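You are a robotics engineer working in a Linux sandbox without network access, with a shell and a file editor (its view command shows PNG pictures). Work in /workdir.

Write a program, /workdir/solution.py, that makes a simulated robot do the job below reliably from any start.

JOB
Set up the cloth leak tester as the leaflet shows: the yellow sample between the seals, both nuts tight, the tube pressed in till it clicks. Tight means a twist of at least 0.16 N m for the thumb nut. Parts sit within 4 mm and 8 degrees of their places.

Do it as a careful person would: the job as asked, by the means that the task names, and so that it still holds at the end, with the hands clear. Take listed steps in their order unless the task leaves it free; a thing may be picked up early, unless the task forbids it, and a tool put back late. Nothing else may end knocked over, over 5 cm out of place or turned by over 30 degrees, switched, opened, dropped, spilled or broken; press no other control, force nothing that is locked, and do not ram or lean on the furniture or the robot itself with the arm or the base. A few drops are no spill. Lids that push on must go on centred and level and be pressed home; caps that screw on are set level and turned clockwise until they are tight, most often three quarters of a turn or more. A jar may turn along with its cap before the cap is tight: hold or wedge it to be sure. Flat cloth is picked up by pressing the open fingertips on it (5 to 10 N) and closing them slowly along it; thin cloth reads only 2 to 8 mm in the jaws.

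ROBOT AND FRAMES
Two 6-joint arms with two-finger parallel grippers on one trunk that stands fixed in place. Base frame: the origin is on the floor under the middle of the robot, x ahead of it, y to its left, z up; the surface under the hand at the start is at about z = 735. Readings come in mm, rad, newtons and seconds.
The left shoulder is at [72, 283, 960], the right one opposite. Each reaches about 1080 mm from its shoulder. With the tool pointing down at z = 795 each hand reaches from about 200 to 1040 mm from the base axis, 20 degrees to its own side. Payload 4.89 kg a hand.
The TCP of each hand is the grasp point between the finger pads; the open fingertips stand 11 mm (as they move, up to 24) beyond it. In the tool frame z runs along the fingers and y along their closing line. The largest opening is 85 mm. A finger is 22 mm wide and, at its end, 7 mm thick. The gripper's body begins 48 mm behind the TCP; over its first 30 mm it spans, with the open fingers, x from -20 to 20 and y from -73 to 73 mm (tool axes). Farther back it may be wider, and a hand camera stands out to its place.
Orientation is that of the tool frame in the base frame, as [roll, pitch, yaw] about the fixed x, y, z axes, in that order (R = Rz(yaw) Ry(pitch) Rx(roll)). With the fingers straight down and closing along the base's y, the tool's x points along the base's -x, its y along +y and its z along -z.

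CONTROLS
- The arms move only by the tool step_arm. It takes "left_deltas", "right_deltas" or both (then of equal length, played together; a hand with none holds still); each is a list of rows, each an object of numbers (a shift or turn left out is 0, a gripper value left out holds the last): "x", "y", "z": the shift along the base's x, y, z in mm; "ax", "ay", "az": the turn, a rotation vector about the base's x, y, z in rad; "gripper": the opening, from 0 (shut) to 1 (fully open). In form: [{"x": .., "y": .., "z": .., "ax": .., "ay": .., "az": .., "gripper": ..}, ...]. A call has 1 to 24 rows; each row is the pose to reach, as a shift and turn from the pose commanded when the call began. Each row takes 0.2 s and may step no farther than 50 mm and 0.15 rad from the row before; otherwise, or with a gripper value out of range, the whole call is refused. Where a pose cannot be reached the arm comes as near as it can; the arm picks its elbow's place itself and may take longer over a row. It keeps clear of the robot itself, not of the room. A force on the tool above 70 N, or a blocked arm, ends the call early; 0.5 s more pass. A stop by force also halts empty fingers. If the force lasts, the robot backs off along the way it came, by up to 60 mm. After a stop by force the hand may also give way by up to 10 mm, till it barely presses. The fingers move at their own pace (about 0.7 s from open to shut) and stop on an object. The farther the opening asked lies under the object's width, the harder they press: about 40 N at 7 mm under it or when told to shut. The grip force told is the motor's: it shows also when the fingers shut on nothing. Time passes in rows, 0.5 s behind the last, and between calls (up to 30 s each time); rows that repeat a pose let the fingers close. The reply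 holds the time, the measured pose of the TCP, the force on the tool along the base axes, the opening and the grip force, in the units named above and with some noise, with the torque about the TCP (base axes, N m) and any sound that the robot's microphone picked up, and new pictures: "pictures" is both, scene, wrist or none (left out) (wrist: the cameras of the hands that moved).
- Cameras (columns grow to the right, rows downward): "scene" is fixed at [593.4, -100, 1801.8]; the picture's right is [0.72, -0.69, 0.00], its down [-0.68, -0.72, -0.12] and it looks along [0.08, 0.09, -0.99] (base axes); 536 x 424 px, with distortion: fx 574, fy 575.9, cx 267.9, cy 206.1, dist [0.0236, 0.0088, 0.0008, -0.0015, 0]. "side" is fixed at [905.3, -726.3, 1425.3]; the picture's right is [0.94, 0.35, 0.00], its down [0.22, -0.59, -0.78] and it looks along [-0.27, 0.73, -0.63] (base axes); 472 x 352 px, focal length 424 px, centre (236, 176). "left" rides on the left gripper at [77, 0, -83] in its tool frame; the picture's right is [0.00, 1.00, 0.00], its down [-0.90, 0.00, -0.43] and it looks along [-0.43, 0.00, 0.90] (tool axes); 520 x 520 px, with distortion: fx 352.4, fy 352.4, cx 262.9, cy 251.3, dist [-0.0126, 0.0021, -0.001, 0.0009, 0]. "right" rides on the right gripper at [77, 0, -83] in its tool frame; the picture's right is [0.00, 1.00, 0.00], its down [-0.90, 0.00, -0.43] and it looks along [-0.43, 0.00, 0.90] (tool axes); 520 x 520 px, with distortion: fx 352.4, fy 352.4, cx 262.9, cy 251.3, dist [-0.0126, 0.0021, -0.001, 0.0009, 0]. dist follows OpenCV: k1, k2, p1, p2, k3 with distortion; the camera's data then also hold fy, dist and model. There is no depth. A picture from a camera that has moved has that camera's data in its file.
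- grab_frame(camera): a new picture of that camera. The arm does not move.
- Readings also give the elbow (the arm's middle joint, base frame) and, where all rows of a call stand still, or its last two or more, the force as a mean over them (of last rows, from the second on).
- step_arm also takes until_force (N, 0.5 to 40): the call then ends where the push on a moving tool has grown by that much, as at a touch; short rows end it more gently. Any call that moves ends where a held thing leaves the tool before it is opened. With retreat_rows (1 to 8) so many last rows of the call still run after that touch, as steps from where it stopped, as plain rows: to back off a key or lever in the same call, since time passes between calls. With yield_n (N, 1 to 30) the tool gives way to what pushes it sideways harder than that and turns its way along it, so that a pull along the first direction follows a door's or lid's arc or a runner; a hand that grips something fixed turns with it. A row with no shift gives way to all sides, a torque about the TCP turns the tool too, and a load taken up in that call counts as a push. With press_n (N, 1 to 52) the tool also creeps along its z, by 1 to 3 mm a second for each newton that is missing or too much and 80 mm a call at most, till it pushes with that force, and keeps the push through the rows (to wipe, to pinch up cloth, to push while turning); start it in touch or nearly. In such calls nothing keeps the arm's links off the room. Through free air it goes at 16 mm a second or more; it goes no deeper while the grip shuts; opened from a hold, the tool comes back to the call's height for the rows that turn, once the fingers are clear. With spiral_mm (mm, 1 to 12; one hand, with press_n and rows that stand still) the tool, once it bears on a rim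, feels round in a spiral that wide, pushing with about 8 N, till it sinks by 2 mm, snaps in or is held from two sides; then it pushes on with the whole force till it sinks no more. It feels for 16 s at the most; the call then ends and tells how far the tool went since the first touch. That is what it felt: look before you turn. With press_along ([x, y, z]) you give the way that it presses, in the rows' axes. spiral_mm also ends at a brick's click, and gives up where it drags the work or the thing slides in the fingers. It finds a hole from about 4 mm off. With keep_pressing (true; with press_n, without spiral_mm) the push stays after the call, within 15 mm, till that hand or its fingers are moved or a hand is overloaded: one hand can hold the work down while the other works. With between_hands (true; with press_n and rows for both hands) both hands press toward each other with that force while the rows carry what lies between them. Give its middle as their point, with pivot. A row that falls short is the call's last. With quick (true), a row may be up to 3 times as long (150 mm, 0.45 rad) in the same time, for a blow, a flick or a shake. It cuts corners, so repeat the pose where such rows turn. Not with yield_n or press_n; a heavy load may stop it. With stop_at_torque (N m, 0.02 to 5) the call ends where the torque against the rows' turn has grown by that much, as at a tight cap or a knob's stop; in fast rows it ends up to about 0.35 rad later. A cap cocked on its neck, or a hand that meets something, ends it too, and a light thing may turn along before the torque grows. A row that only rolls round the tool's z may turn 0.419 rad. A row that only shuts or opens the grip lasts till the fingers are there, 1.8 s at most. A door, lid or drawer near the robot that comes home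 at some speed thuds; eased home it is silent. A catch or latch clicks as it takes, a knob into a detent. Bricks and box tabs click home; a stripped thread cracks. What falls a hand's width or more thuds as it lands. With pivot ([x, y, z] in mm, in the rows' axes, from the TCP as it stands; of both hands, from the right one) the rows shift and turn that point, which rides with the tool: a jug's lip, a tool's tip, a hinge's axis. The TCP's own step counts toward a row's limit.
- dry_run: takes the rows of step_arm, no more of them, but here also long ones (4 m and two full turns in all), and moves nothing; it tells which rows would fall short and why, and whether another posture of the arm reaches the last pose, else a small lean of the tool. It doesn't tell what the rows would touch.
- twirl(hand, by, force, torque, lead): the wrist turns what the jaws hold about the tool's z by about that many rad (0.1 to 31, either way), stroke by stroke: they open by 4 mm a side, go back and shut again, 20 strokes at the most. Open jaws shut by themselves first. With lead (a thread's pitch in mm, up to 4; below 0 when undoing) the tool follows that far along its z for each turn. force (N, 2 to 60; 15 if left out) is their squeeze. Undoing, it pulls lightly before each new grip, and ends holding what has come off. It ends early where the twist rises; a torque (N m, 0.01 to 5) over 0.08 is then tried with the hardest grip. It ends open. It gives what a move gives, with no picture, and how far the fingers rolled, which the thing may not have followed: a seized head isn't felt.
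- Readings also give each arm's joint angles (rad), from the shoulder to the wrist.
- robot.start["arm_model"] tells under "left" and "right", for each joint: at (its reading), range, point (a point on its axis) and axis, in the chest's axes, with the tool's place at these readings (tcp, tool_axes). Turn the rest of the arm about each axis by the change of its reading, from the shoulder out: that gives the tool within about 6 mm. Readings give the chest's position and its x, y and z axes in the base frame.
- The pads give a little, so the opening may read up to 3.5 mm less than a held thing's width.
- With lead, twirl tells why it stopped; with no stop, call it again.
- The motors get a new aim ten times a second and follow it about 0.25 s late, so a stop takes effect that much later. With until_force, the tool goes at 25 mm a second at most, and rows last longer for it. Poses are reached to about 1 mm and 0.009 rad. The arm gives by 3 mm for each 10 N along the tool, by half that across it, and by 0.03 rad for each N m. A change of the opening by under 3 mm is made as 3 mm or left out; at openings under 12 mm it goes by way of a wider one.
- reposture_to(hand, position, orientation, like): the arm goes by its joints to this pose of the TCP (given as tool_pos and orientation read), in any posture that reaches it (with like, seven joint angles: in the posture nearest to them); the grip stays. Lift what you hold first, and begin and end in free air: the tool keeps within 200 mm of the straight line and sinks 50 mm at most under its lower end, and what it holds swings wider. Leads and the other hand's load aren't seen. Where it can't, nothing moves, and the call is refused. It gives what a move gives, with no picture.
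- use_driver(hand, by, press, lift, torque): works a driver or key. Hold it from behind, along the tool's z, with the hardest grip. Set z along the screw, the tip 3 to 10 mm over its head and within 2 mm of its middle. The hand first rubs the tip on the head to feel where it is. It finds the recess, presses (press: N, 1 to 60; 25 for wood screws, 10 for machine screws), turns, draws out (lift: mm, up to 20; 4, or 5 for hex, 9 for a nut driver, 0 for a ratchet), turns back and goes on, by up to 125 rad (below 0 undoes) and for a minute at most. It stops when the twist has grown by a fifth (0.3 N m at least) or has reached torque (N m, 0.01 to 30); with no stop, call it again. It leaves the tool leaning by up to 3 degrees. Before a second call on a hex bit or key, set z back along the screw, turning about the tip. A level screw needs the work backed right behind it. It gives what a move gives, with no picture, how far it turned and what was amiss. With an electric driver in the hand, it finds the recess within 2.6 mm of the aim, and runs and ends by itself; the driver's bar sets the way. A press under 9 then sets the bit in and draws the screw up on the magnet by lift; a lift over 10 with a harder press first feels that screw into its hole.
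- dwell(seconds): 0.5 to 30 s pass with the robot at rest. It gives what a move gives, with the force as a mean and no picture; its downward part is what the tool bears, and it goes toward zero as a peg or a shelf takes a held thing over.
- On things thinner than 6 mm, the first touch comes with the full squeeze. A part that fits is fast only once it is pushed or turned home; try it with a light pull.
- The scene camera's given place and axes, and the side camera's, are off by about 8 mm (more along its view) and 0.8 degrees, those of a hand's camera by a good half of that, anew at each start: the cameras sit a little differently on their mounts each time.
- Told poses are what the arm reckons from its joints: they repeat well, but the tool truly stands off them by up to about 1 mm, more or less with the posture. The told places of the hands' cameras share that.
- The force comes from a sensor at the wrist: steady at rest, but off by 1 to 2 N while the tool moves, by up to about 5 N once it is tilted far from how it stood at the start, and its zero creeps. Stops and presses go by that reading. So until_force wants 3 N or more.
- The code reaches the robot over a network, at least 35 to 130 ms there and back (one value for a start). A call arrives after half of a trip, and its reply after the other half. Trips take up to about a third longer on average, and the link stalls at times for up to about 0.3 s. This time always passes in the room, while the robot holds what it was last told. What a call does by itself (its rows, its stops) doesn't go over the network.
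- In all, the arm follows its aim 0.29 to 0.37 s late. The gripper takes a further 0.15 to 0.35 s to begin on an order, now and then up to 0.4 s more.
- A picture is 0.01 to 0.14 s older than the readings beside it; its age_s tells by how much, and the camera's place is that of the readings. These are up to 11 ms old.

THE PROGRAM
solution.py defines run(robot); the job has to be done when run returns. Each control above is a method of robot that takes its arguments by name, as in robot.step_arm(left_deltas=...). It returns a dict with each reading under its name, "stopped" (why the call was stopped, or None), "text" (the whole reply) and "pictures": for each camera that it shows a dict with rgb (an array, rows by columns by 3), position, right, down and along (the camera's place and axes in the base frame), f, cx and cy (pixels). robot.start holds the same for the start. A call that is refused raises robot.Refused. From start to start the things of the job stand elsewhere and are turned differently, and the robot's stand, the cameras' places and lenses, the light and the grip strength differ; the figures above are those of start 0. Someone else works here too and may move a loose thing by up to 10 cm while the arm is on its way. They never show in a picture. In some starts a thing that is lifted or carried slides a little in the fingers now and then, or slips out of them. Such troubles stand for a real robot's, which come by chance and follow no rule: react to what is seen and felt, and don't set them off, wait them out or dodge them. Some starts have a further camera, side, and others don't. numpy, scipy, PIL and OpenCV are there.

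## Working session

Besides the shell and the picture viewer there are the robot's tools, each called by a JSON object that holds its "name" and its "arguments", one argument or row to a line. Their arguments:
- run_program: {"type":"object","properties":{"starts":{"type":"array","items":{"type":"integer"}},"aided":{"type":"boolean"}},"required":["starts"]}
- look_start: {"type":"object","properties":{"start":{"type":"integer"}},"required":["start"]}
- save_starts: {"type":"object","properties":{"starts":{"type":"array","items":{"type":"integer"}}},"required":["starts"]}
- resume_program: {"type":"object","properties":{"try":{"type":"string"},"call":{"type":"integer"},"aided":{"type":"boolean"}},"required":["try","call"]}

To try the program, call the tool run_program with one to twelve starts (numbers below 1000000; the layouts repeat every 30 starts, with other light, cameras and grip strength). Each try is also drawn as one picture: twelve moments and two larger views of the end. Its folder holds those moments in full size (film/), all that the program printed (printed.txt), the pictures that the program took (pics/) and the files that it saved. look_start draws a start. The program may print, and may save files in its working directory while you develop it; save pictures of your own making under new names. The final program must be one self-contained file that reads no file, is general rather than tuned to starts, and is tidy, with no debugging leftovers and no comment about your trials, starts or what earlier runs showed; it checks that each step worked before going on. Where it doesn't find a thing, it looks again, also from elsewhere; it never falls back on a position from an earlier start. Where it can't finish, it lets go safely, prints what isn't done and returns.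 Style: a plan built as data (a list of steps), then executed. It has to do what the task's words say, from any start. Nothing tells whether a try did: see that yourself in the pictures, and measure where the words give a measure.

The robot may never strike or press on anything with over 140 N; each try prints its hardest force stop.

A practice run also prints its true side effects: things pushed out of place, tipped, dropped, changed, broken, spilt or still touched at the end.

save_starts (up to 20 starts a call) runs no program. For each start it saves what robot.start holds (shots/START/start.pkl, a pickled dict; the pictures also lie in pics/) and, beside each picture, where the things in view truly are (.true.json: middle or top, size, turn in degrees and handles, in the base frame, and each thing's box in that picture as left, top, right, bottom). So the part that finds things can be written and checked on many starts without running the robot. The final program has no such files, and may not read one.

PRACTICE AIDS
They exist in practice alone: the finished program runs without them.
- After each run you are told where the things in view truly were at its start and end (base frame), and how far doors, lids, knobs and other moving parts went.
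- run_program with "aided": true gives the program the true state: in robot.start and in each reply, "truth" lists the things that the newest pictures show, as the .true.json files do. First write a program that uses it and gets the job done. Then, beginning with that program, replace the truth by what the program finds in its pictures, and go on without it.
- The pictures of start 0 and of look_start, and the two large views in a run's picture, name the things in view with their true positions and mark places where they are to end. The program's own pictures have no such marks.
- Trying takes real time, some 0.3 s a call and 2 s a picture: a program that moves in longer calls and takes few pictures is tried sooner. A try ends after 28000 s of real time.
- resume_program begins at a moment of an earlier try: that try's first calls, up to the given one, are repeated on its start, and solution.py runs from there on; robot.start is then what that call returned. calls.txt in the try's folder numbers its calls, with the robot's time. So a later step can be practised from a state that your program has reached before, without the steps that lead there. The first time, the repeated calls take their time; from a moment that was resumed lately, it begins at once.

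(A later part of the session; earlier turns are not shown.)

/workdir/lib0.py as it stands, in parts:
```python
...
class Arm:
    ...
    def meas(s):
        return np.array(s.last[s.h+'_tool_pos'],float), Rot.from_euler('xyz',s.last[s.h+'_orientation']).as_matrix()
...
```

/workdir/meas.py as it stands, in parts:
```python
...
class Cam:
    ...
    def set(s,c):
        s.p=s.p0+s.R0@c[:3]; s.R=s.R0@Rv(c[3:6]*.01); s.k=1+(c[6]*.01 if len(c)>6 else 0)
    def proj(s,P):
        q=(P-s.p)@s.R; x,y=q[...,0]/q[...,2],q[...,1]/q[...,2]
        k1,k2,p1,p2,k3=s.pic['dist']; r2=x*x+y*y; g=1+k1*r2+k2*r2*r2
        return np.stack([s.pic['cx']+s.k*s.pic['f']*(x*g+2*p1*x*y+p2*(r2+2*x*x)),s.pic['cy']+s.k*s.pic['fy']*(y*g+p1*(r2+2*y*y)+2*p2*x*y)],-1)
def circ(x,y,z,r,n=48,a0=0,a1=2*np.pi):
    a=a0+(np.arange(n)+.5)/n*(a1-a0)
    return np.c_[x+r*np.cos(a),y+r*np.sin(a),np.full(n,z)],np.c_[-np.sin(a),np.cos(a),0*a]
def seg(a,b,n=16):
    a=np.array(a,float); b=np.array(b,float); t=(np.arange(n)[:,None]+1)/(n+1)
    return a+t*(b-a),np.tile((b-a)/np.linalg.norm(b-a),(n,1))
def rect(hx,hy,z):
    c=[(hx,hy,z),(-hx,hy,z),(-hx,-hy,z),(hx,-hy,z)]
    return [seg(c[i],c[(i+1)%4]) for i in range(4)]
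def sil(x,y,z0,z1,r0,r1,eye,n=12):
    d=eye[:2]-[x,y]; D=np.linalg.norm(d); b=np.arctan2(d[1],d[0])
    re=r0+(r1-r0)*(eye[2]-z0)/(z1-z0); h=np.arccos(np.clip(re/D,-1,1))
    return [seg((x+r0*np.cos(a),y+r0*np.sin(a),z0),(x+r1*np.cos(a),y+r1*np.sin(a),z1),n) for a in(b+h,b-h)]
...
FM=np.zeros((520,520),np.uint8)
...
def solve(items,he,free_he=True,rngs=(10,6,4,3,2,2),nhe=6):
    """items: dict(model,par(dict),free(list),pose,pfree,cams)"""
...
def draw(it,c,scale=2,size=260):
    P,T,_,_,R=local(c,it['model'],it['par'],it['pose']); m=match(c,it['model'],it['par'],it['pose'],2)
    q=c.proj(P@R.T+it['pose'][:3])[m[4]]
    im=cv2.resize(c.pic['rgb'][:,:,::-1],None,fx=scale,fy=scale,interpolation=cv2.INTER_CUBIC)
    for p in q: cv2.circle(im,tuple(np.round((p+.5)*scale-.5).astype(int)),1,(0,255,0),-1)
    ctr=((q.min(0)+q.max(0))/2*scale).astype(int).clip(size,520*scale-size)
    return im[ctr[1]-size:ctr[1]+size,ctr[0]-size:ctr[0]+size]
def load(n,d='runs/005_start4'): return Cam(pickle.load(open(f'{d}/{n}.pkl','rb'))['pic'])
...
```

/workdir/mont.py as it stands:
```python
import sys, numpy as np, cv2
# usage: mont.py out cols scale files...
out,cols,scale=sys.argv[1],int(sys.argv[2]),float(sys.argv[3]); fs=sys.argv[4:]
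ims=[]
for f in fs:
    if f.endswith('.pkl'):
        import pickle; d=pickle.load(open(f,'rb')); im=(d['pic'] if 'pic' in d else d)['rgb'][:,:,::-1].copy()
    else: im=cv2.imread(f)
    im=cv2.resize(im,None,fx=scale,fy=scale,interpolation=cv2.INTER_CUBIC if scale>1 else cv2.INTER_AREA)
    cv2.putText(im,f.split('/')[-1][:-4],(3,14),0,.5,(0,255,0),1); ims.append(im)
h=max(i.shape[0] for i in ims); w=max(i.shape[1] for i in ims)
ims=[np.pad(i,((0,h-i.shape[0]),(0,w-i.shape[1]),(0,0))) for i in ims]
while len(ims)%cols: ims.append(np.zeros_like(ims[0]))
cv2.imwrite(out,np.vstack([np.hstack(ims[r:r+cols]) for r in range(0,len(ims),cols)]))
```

View /workdir/v/a.png

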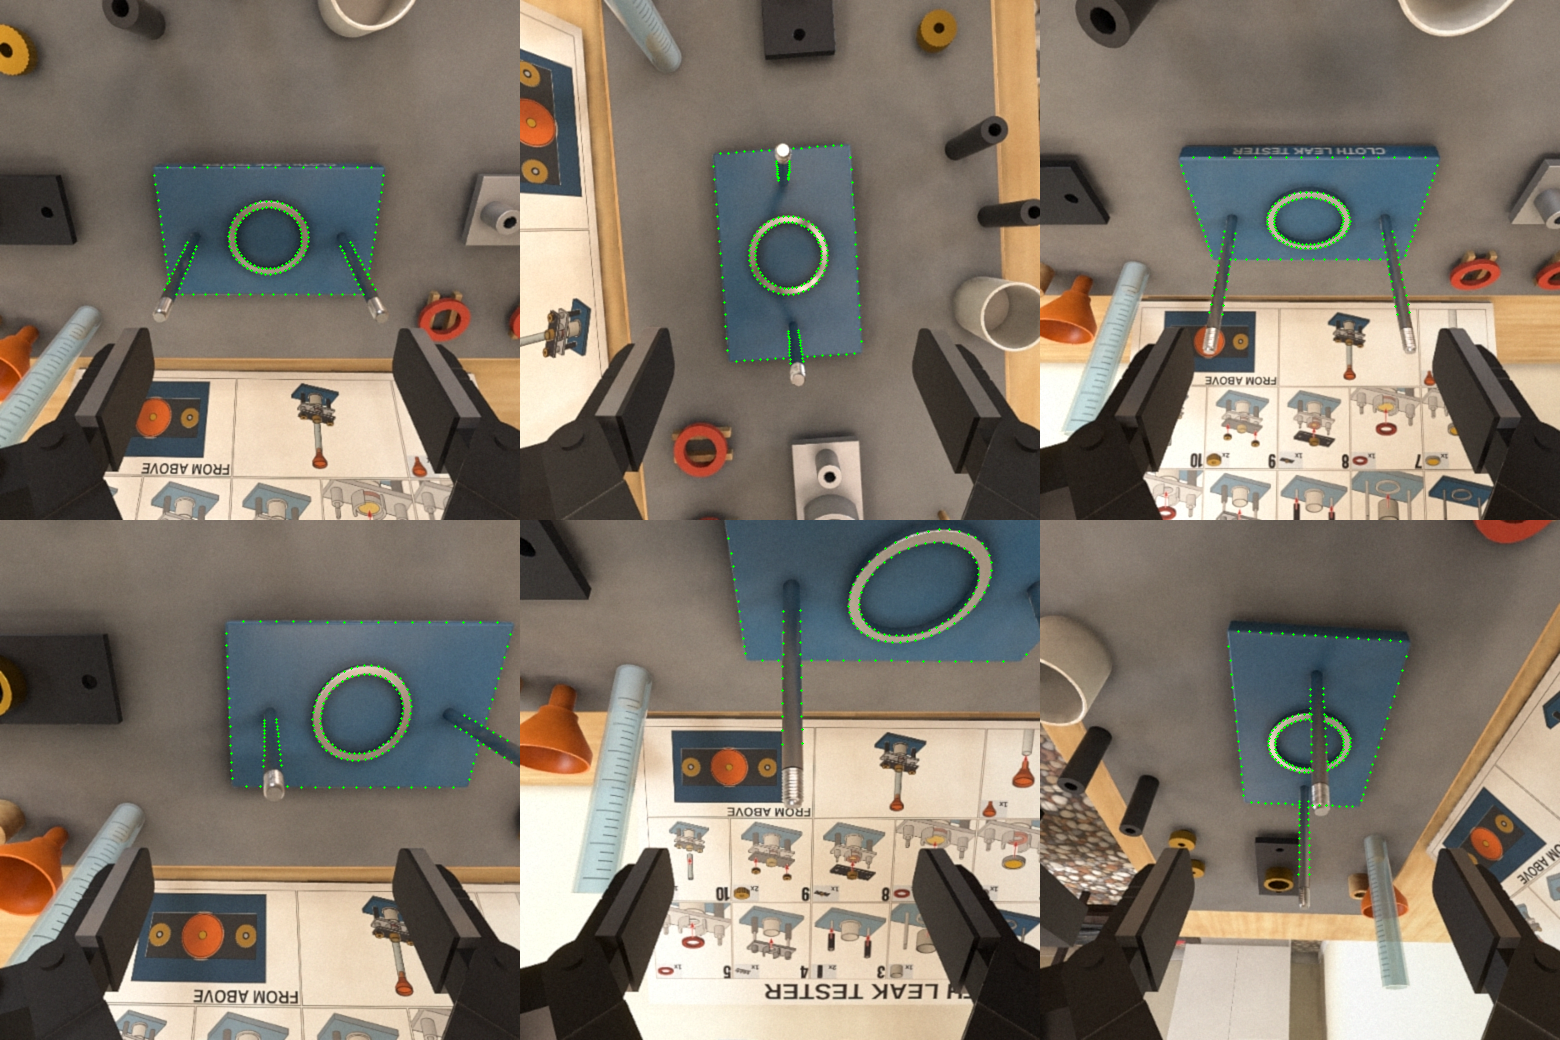

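```bash
cd /workdir; cat > m2.py <<'E'
from meas import *
he=np.load('he4.npy')
o=np.array([495.-.6,-100-.6,0]); 
def at(u,v,z): return np.array([o[0]+v,o[1]-u,z,-np.pi/2])
def well(p,eye):
    ed=rect(p['hx'],p['hy'],p['top'])+rect(p['hx'],p['hy'],0)+[circ(0,0,p['top'],p['hole'])]; sol=[('box',p['hx'],p['hy'],0,p['top'])]
    for s in(-1,1):
        ed+=[circ(s*p['d'],0,p['bz'],p['br'],24),circ(s*p['d'],0,p['bz'],p['bi'],16)]+sil(s*p['d'],0,p['top'],p['bz'],p['br'],p['br'],eye,6)
        sol.append(('cyl',s*p['d'],0,p['br'],p['bi'],0,p['bz']))
        a=0 if s>0 else np.pi
        ed+=[circ(0,0,p['wz'],p[k],20,a-.8,a+.8) for k in('wo','wi')]
    return ed,sol
def clamp(p,eye):
    ed=rect(p['hx'],p['hy'],p['top'])+rect(p['hx'],p['hy'],0)+[circ(0,0,p['sz'],p['so']),circ(0,0,p['sz'],p['si']),circ(0,0,p['top'],p['so'])]+[circ(s*p['d'],0,p['top'],p['bi'],16) for s in(-1,1)]
    return ed,[('box',p['hx'],p['hy'],0,p['top']),('cyl',0,0,p['so'],p['si'],0,p['sz'])]
def ring(p,eye):
    return [circ(0,0,p['h'],p['ro']),circ(0,0,p['h'],p['ri']),circ(0,0,0,p['ro'])]+sil(0,0,0,p['h'],p['ro'],p['ro'],eye,int(p['h']>20)*10+2),[('cyl',0,0,p['ro'],p['ri'],0,p['h'])]
def funnel(p,eye):
    ed=[circ(0,0,p['h'],p['ro']),circ(0,0,p['zb'],p['ro'])]+sil(0,0,p['zc'],p['zb'],p['rc'],p['ro'],eye)+sil(0,0,0,p['zs'],p['rs'],p['rs'],eye,6)
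    sol=[('cyl',0,0,p['ro'],0,p['zb'],p['h'])]+[('cyl',0,0,p['rc']+(p['ro']-p['rc'])*t,0,p['zc']+(p['zb']-p['zc'])*t,p['h']) for t in np.linspace(0,1,12)]
    return ed,sol
items={
'well':dict(model=well,par=dict(hx=72,hy=28,top=8,hole=14,d=58,bz=30,br=10,bi=4.6,wz=26,wo=27,wi=23),pose=at(-230,0,753),cams=[load(f'well{i}') for i in range(6)]),
'clamp':dict(model=clamp,par=dict(hx=72,hy=28,top=8,d=58,bi=4.6,sz=24,so=17,si=13),pose=at(230,3,753),cams=[load(f'clamp{i}') for i in range(1,4)]),
'seal':dict(model=ring,par=dict(h=6,ro=22,ri=14),pose=at(-245,105,753),cams=[load(n) for n in('seal0','seal1','hoop0','well5','well2')]),
'hoop':dict(model=ring,par=dict(h=9,ro=22,ri=18),pose=at(-330,105,753),cams=[load(n) for n in('seal0','seal1','hoop0','well5')]),
'nut':dict(model=ring,par=dict(h=15,ro=14.3,ri=4),pose=at(170,-110,745),cams=[load(n) for n in('nut0','nut1','base1','base3')]),
'sleeve':dict(model=ring,par=dict(h=55,ro=9.5,ri=4.7),pose=at(78,-126,745),cams=[load(n) for n in('sleeve0','sleeve1','base1','base3','nut0')]),
'cup':dict(model=ring,par=dict(h=45,ro=25,ri=23),pose=at(-55,-142,745),cams=[load(n) for n in('cup0','sleeve1','base1','base3','sleeve0')]),
'tube':dict(model=ring,par=dict(h=150,ro=12.5,ri=10),pose=at(170,110,745),cams=[load(n) for n in('tube0','tube1','funnel0','base1','rod1')]),
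'funnel':dict(model=funnel,par=dict(h=60,ro=28,zb=50,zc=25,rc=10,zs=14,rs=6),pose=at(231,128,745),cams=[load(n) for n in('funnel0','funnel1','tube1','clamp3','rod1')]),
}
out=[]
for n,it in items.items():
    it['free']=[]; it['pfree']=[0,1,2]+([3] if n in('well','clamp') else [])
    solve([it],he,False,rngs=(6,4))
    it['free']=list(it['par']); solve([it],he,False,rngs=(5,4,3,2,2))
    print(n,it['pose'].round(2),{k:round(float(v),2) for k,v in it['par'].items()})
    out+=[draw(it,c,3,195) for c in it['cams'][:2]] if n not in('well','clamp') else [draw(it,it['cams'][-2],2,195)]
cv2.imwrite('v/a.png',np.vstack([np.hstack(out[i:i+4]) for i in range(0,16,4)]))
E
time python3 m2.py | grep -v med
```

```text
well [494.29 129.31 753.99  -1.57] {'hx': 72.06, 'hy': 28.0, 'top': 7.26, 'hole': 13.85, 'd': 58.0, 'bz': 29.06, 'br': 9.44, 'bi': 4.35, 'wz': 28.82, 'wo': 27.77, 'wi': 23.49}
clamp [ 497.73 -330.75  754.21   -1.57] {'hx': 72.0, 'hy': 28.05, 'top': 6.91, 'd': 58.2, 'bi': 4.45, 'sz': 23.09, 'so': 17.97, 'si': 13.18}
seal [599.37 144.4  753.89  -1.57] {'h': 5.5, 'ro': 22.11, 'ri': 13.86}
hoop [599.42 229.41 753.75  -1.57] {'h': 8.94, 'ro': 22.22, 'ri': 17.75}
nut [ 384.42 -270.41  746.34   -1.57] {'h': 14.31, 'ro': 14.2, 'ri': 4.03}
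sleeve [ 368.32 -178.65  745.99   -1.57] {'h': 54.46, 'ro': 9.35, 'ri': 4.23}
cup [352.36 -45.68 749.85  -1.57] {'h': 40.9, 'ro': 25.55, 'ri': 23.31}
tube [ 604.11 -270.49  746.16   -1.57] {'h': 149.62, 'ro': 12.37, 'ri': 9.69}
funnel [ 622.31 -331.64  744.4    -1.57] {'h': 61.44, 'ro': 25.79, 'zb': 48.09, 'zc': 24.62, 'rc': 10.99, 'zs': 14.11, 'rs': 7.66}
real	0m4.571s
user	0m5.949s
sys	0m0.248s
```

View /workdir/v/a.png

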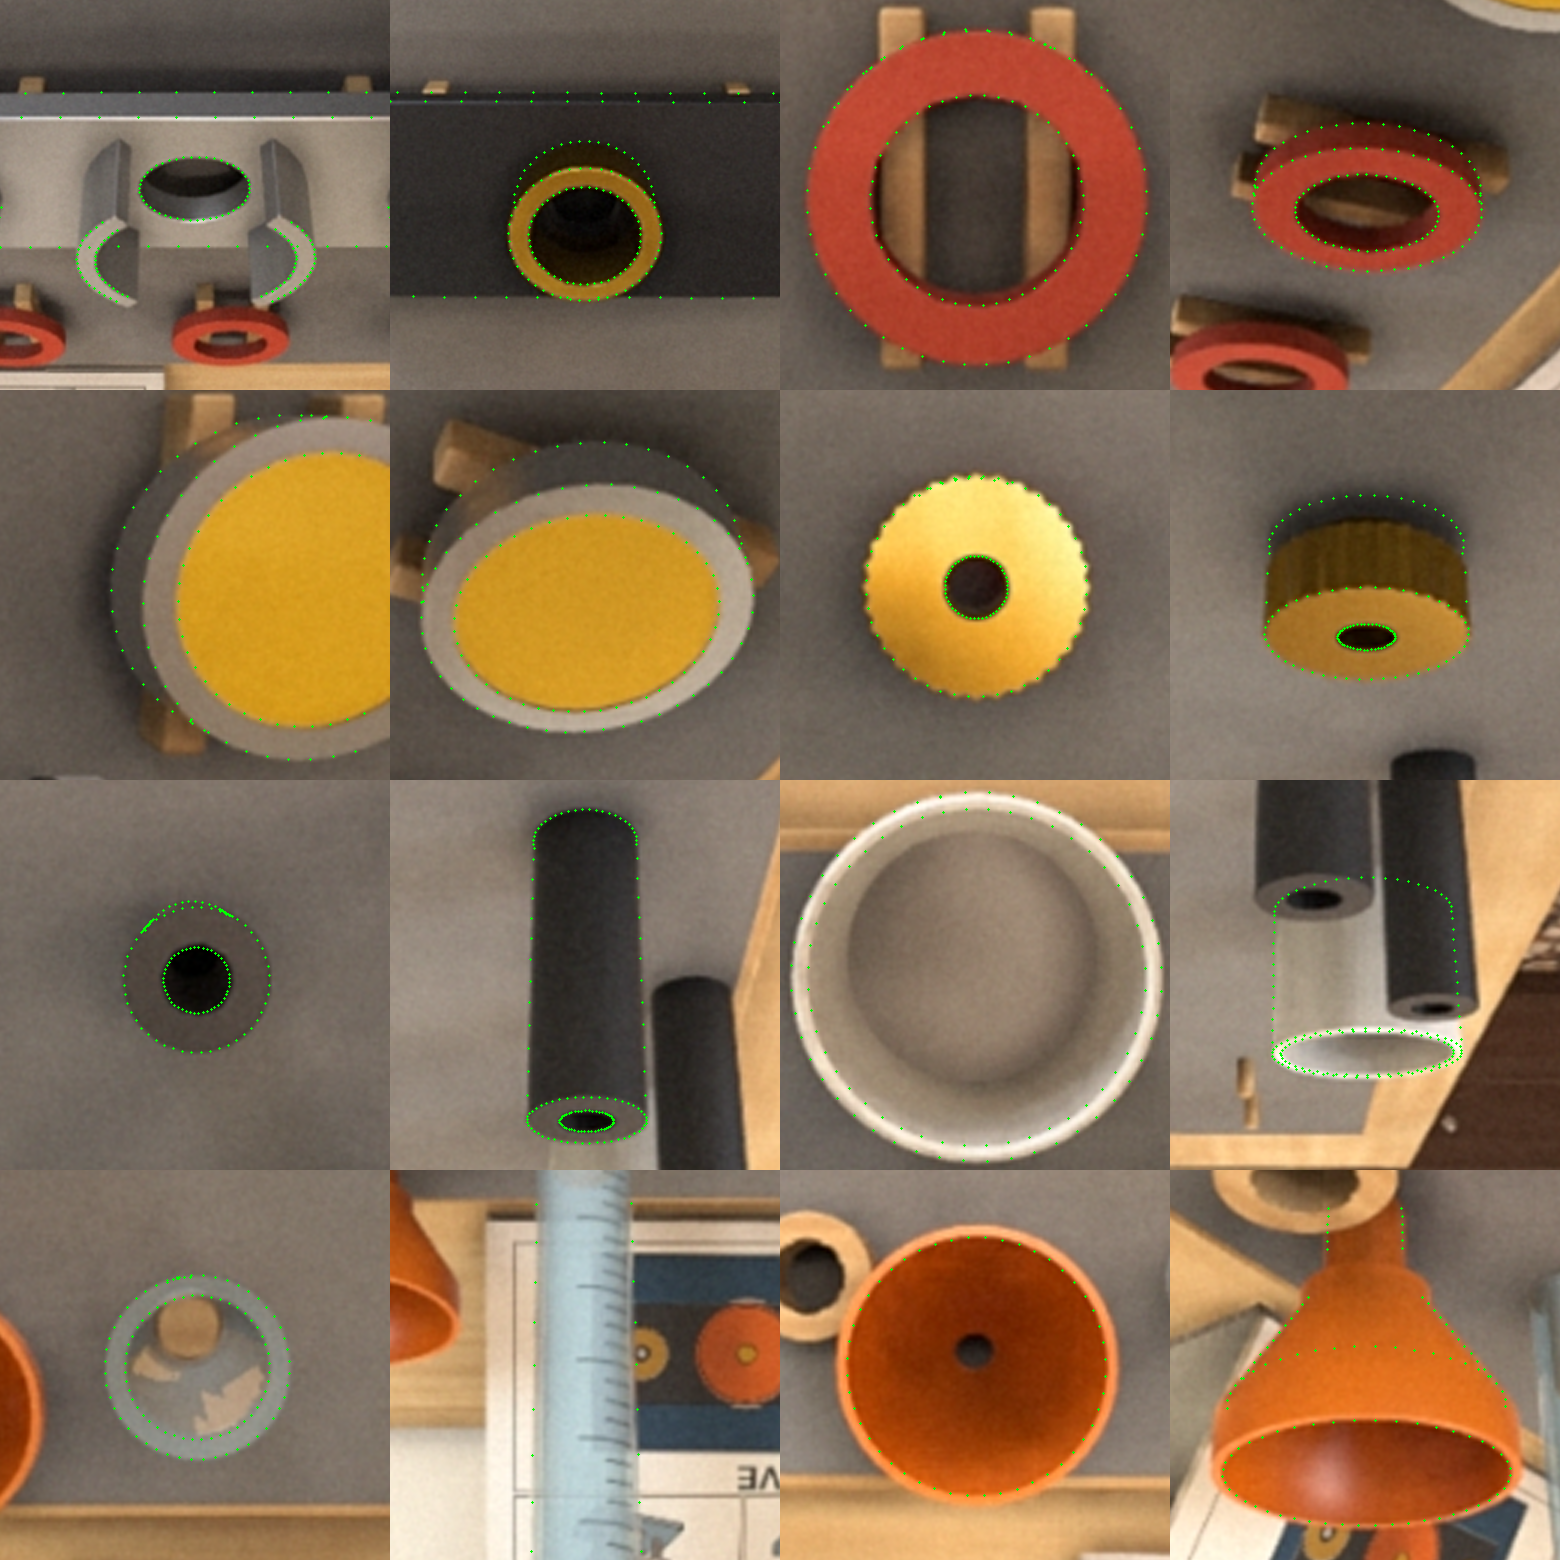

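```bash
cd /workdir; cat > m3.py <<'E'
from meas import *
he=np.load('he4.npy')
def crop(c,P,scale,size=260):
    q=c.proj(np.array(P,float)); im=cv2.resize(c.pic['rgb'][:,:,::-1],None,fx=scale,fy=scale,interpolation=cv2.INTER_CUBIC)
    return im,(q*scale).astype(int).clip(size,520*scale-size)
def show(name,ctr,prof,scale,zc):
    c=load(name); c.set(he); im,q=crop(c,[ctr[0],ctr[1],ctr[2]+zc],scale)
    for r,z in prof:
        for p in c.proj(circ(ctr[0],ctr[1],ctr[2]+z,r,40)[0]): cv2.circle(im,tuple(np.round((p+.5)*scale-.5).astype(int)),1,(0,255,0),-1)
    return im[q[1]-260:q[1]+260,q[0]-260:q[0]+260]
F=[622.31,-331.64,745.7]; fp=[(7.5,0),(7.5,18),(12,18),(12,24),(28,50),(28,60)]
out=[show('clamp3',F,fp,5,30),show('rod1',F,fp,5,30),show('rod1',[514.4,-158.6,745.7],[(4,104),(4,120),(2.5,123)],8,112)]
out+=[show('cup0',[352.36,-45.68,745.7],[(25.3,45),(23.3,45),(22,2)],3,40),show('base8',[352.36,-45.68,745.7],[(25.3,45),(25.3,0)],3,20) ,show('nut1',[384.42,-270.41,745.7],[(14.4,15),(14.4,4),(8,0)],4,8)]
c=Cam(pickle.load(open('runs/004_start4/cup.pkl','rb'))['pic']); 
import meas
old=load
load=lambda n: old('cup','runs/004_start4')
out[4]=show('x',[352.36,-45.68,745.7],[(25.3,45),(25.3,0)],4,20)
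for w in(85,44,19):
    out.append(old(f'w{w}').pic['rgb'][:,:,::-1])
cv2.imwrite('v/a.png',np.vstack([np.hstack(out[i:i+3]) for i in range(0,9,3)]))
E
python3 m3.py
```

```text
(no output)
```

View /workdir/v/a.png

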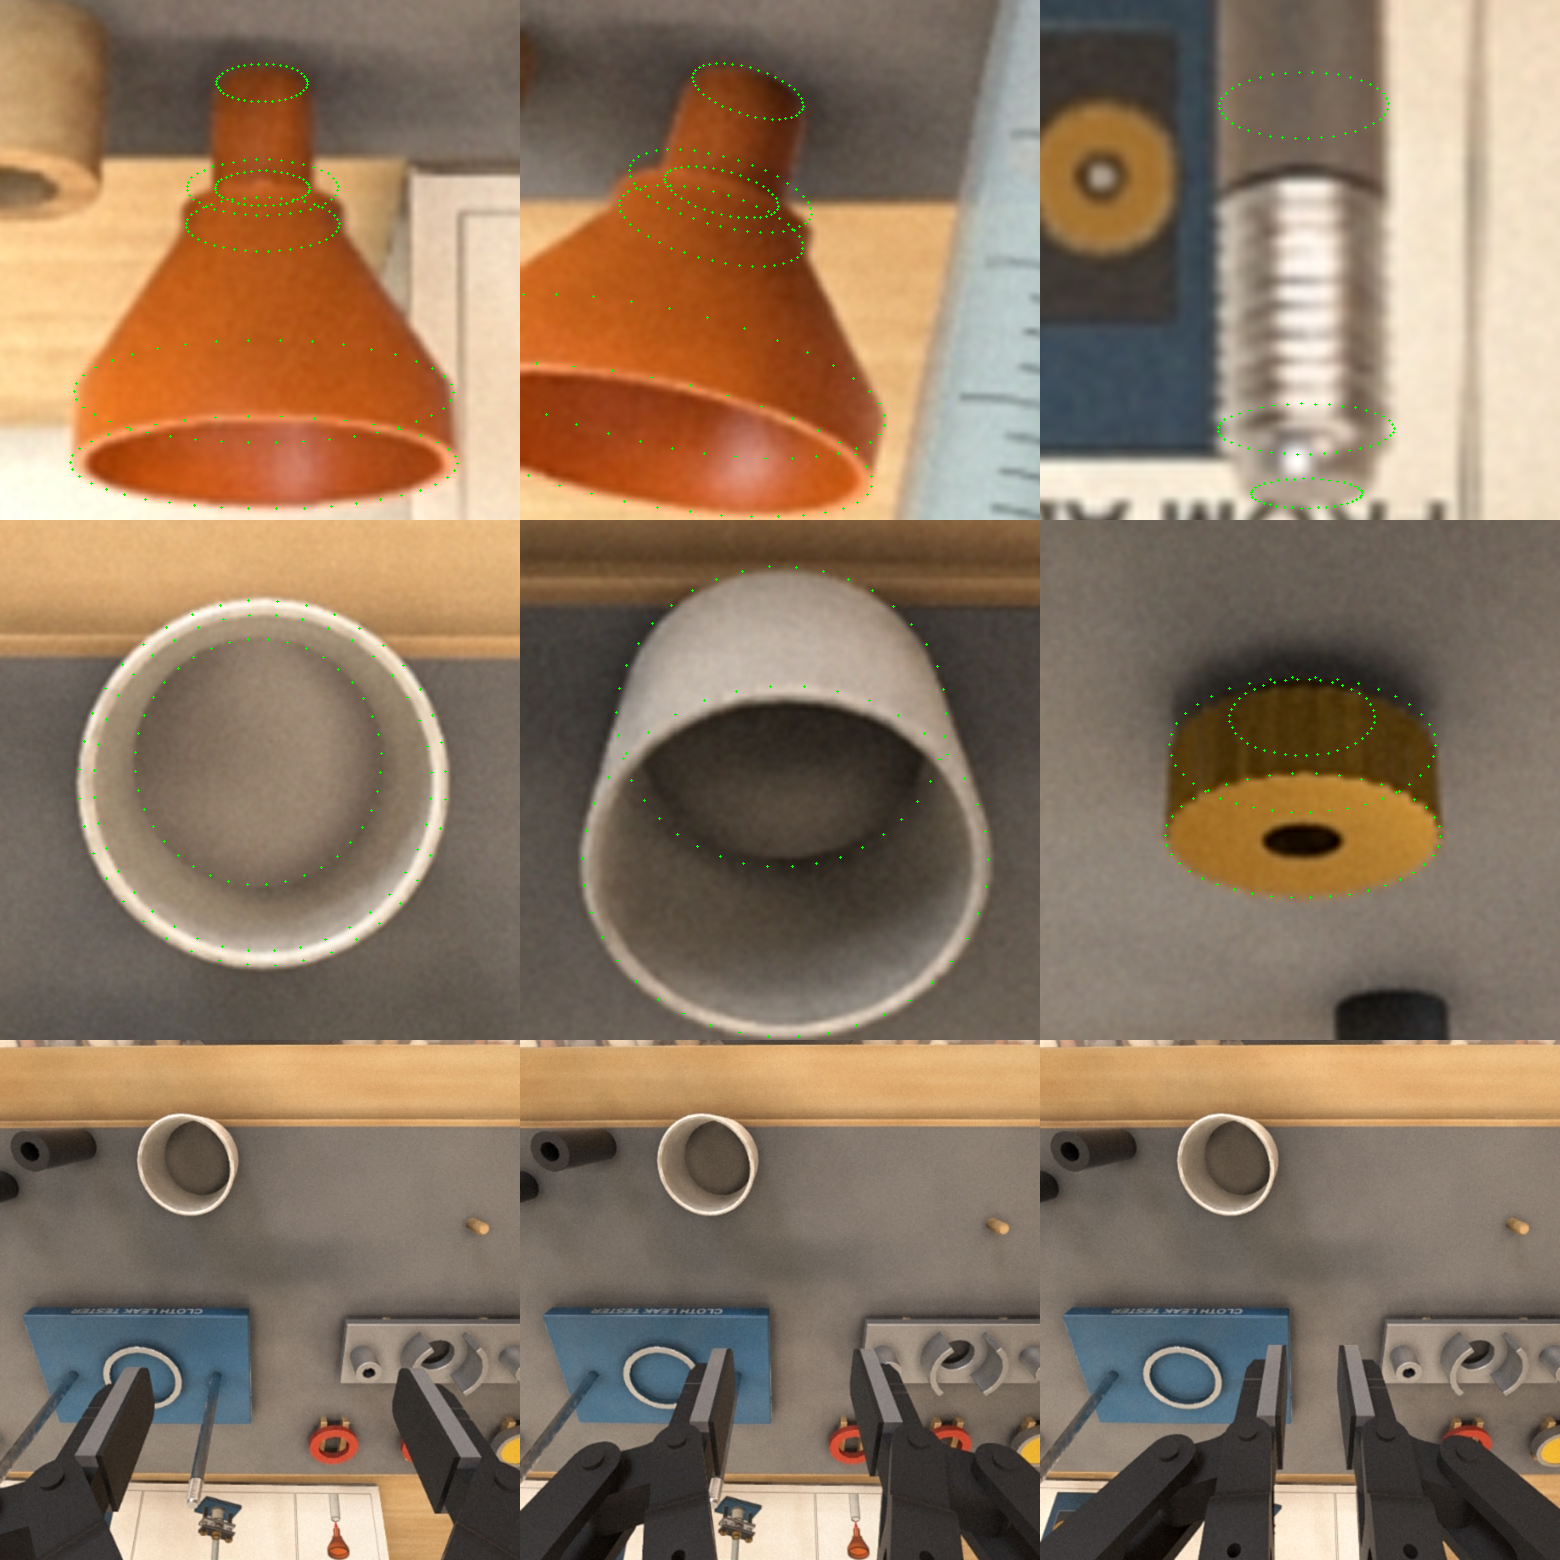

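```bash
cd /workdir; cat > m4.py <<'E'
from meas import *
def ray(pic,uv,z):
    K=np.array([[pic['f'],0,pic['cx']],[0,pic.get('fy',pic['f']),pic['cy']],[0,0,1]])
    x,y=cv2.undistortPoints(np.array([[uv]],float),K,np.array(pic.get('dist',[0]*5),float))[0,0]
    d=x*np.array(pic['right'])+y*np.array(pic['down'])+np.array(pic['along']); p=np.array(pic['position'])
    return (p+d*(z-p[2])/d[2]).round()
S=lambda i,c='scene':pickle.load(open(f'shots/{i}/start.pkl','rb'))['pictures'][c]
p=S(11); print('beam',ray(p,(272,141),797),ray(p,(530,133),797),ray(p,(267,20),797))
print('table',ray(p,(15,184),735),ray(p,(530,166),735))
p=S(15); print('table15',[ray(p,q,735)-[445,-550,0] for q in((87,91),(507,63),(81,304))])
p=S(4); print('table4',[ray(p,q,735)-[495,-100,0] for q in((28,200),(120,25))])
p=S(21); print('beam21',[ray(p,q,797) for q in((62,165),(140,125))])
he=np.load('he4.npy')
def fing(p,eye):
    ed=[];sol=[]
    for s in(-1,1):
        y0=p['y']+s*p['w']/2; y1=y0+s*p['t']; x=p['x']+11; xb=p['x']-11; z=p['tip']; zb=z-p['L']
        ed+=[seg((x,y0,z),(x,y1,z),5),seg((x,y0,z),(xb,y0,z)),seg((x,y0,z),(x,y0,zb)),seg((x,y1,z),(x,y1,z-15)),seg((xb,y0,z),(xb,y0,zb))]
    return ed,sol
import meas
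meas.FM[:]=0
out=[]
for w in(85,70,56,44,29,19):
    d=pickle.load(open(f'runs/005_start4/w{w}.pkl','rb')); c=Cam(d['pic']); P,R=d['pose']
    c.p0=R.T@(c.p0-P); c.R0=R.T@c.R0
    it=dict(model=fing,par=dict(y=0,w=w,t=7,x=0,tip=11+np.sqrt(57.15**2-(w/2-4.9)**2)-43,L=37),free=['y','w','t','x','tip'],pose=np.zeros(4),pfree=[],cams=[c])
    t0=it['par']['tip']
    solve([it],he,False,rngs=(5,3,2,2)); print(w,d['w'],round(t0,1),{k:round(float(v),2) for k,v in it['par'].items()})
    out.append(draw(it,c,1,260)[280:])
print(c.p0,c.R0)
cv2.imwrite('v/a.png',np.vstack([np.hstack(out[i:i+3]) for i in (0,3)]))
E
python3 m4.py | grep -v med; python3 mont.py v/b.png 3 1 shots/{3,11,21,12,25,26}/pics/000_side.png
```

```text
beam [ 173. -543.  797.] [178.  30. 797.] [-123. -542.  797.]
table [  232. -1132.   735.] [236.  52. 735.]
table15 [array([398., 592., 735.]), array([ 411., -598.,  735.]), array([-195.,  590.,  735.])]
table4 [array([-196.,  571.,  735.]), array([281., 546., 735.])]
beam21 [array([-92., 555., 797.]), array([168., 563., 797.])]
85 85.2 11.0 {'y': -0.22, 'w': 86.89, 't': 6.86, 'x': -0.87, 'tip': 12.78, 'L': 37.0}
70 70.5 16.6 {'y': -0.27, 'w': 70.66, 't': 6.55, 'x': 0.41, 'tip': 16.71, 'L': 37.0}
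56 56.5 20.3 {'y': -0.35, 'w': 55.31, 't': 6.16, 'x': 2.51, 'tip': 17.95, 'L': 37.0}
44 44.5 22.5 {'y': 0.05, 'w': 48.87, 't': 8.09, 'x': -8.94, 'tip': 32.85, 'L': 37.0}
29 29.2 24.3 {'y': -0.01, 'w': 31.67, 't': 7.6, 'x': -6.69, 'tip': 31.3, 'L': 37.0}
19 19.2 25.0 {'y': -0.12, 'w': 20.56, 't': 7.15, 'x': -4.56, 'tip': 28.84, 'L': 37.0}
[ 77.45219634  -0.18571525 -82.73253768] [[-1.87379168e-03 -9.01957161e-01 -4.31821454e-01]
 [ 9.99998230e-01 -1.61588793e-03 -9.64117622e-04]
 [ 1.71817718e-04 -4.31822496e-01  9.01958592e-01]]
```

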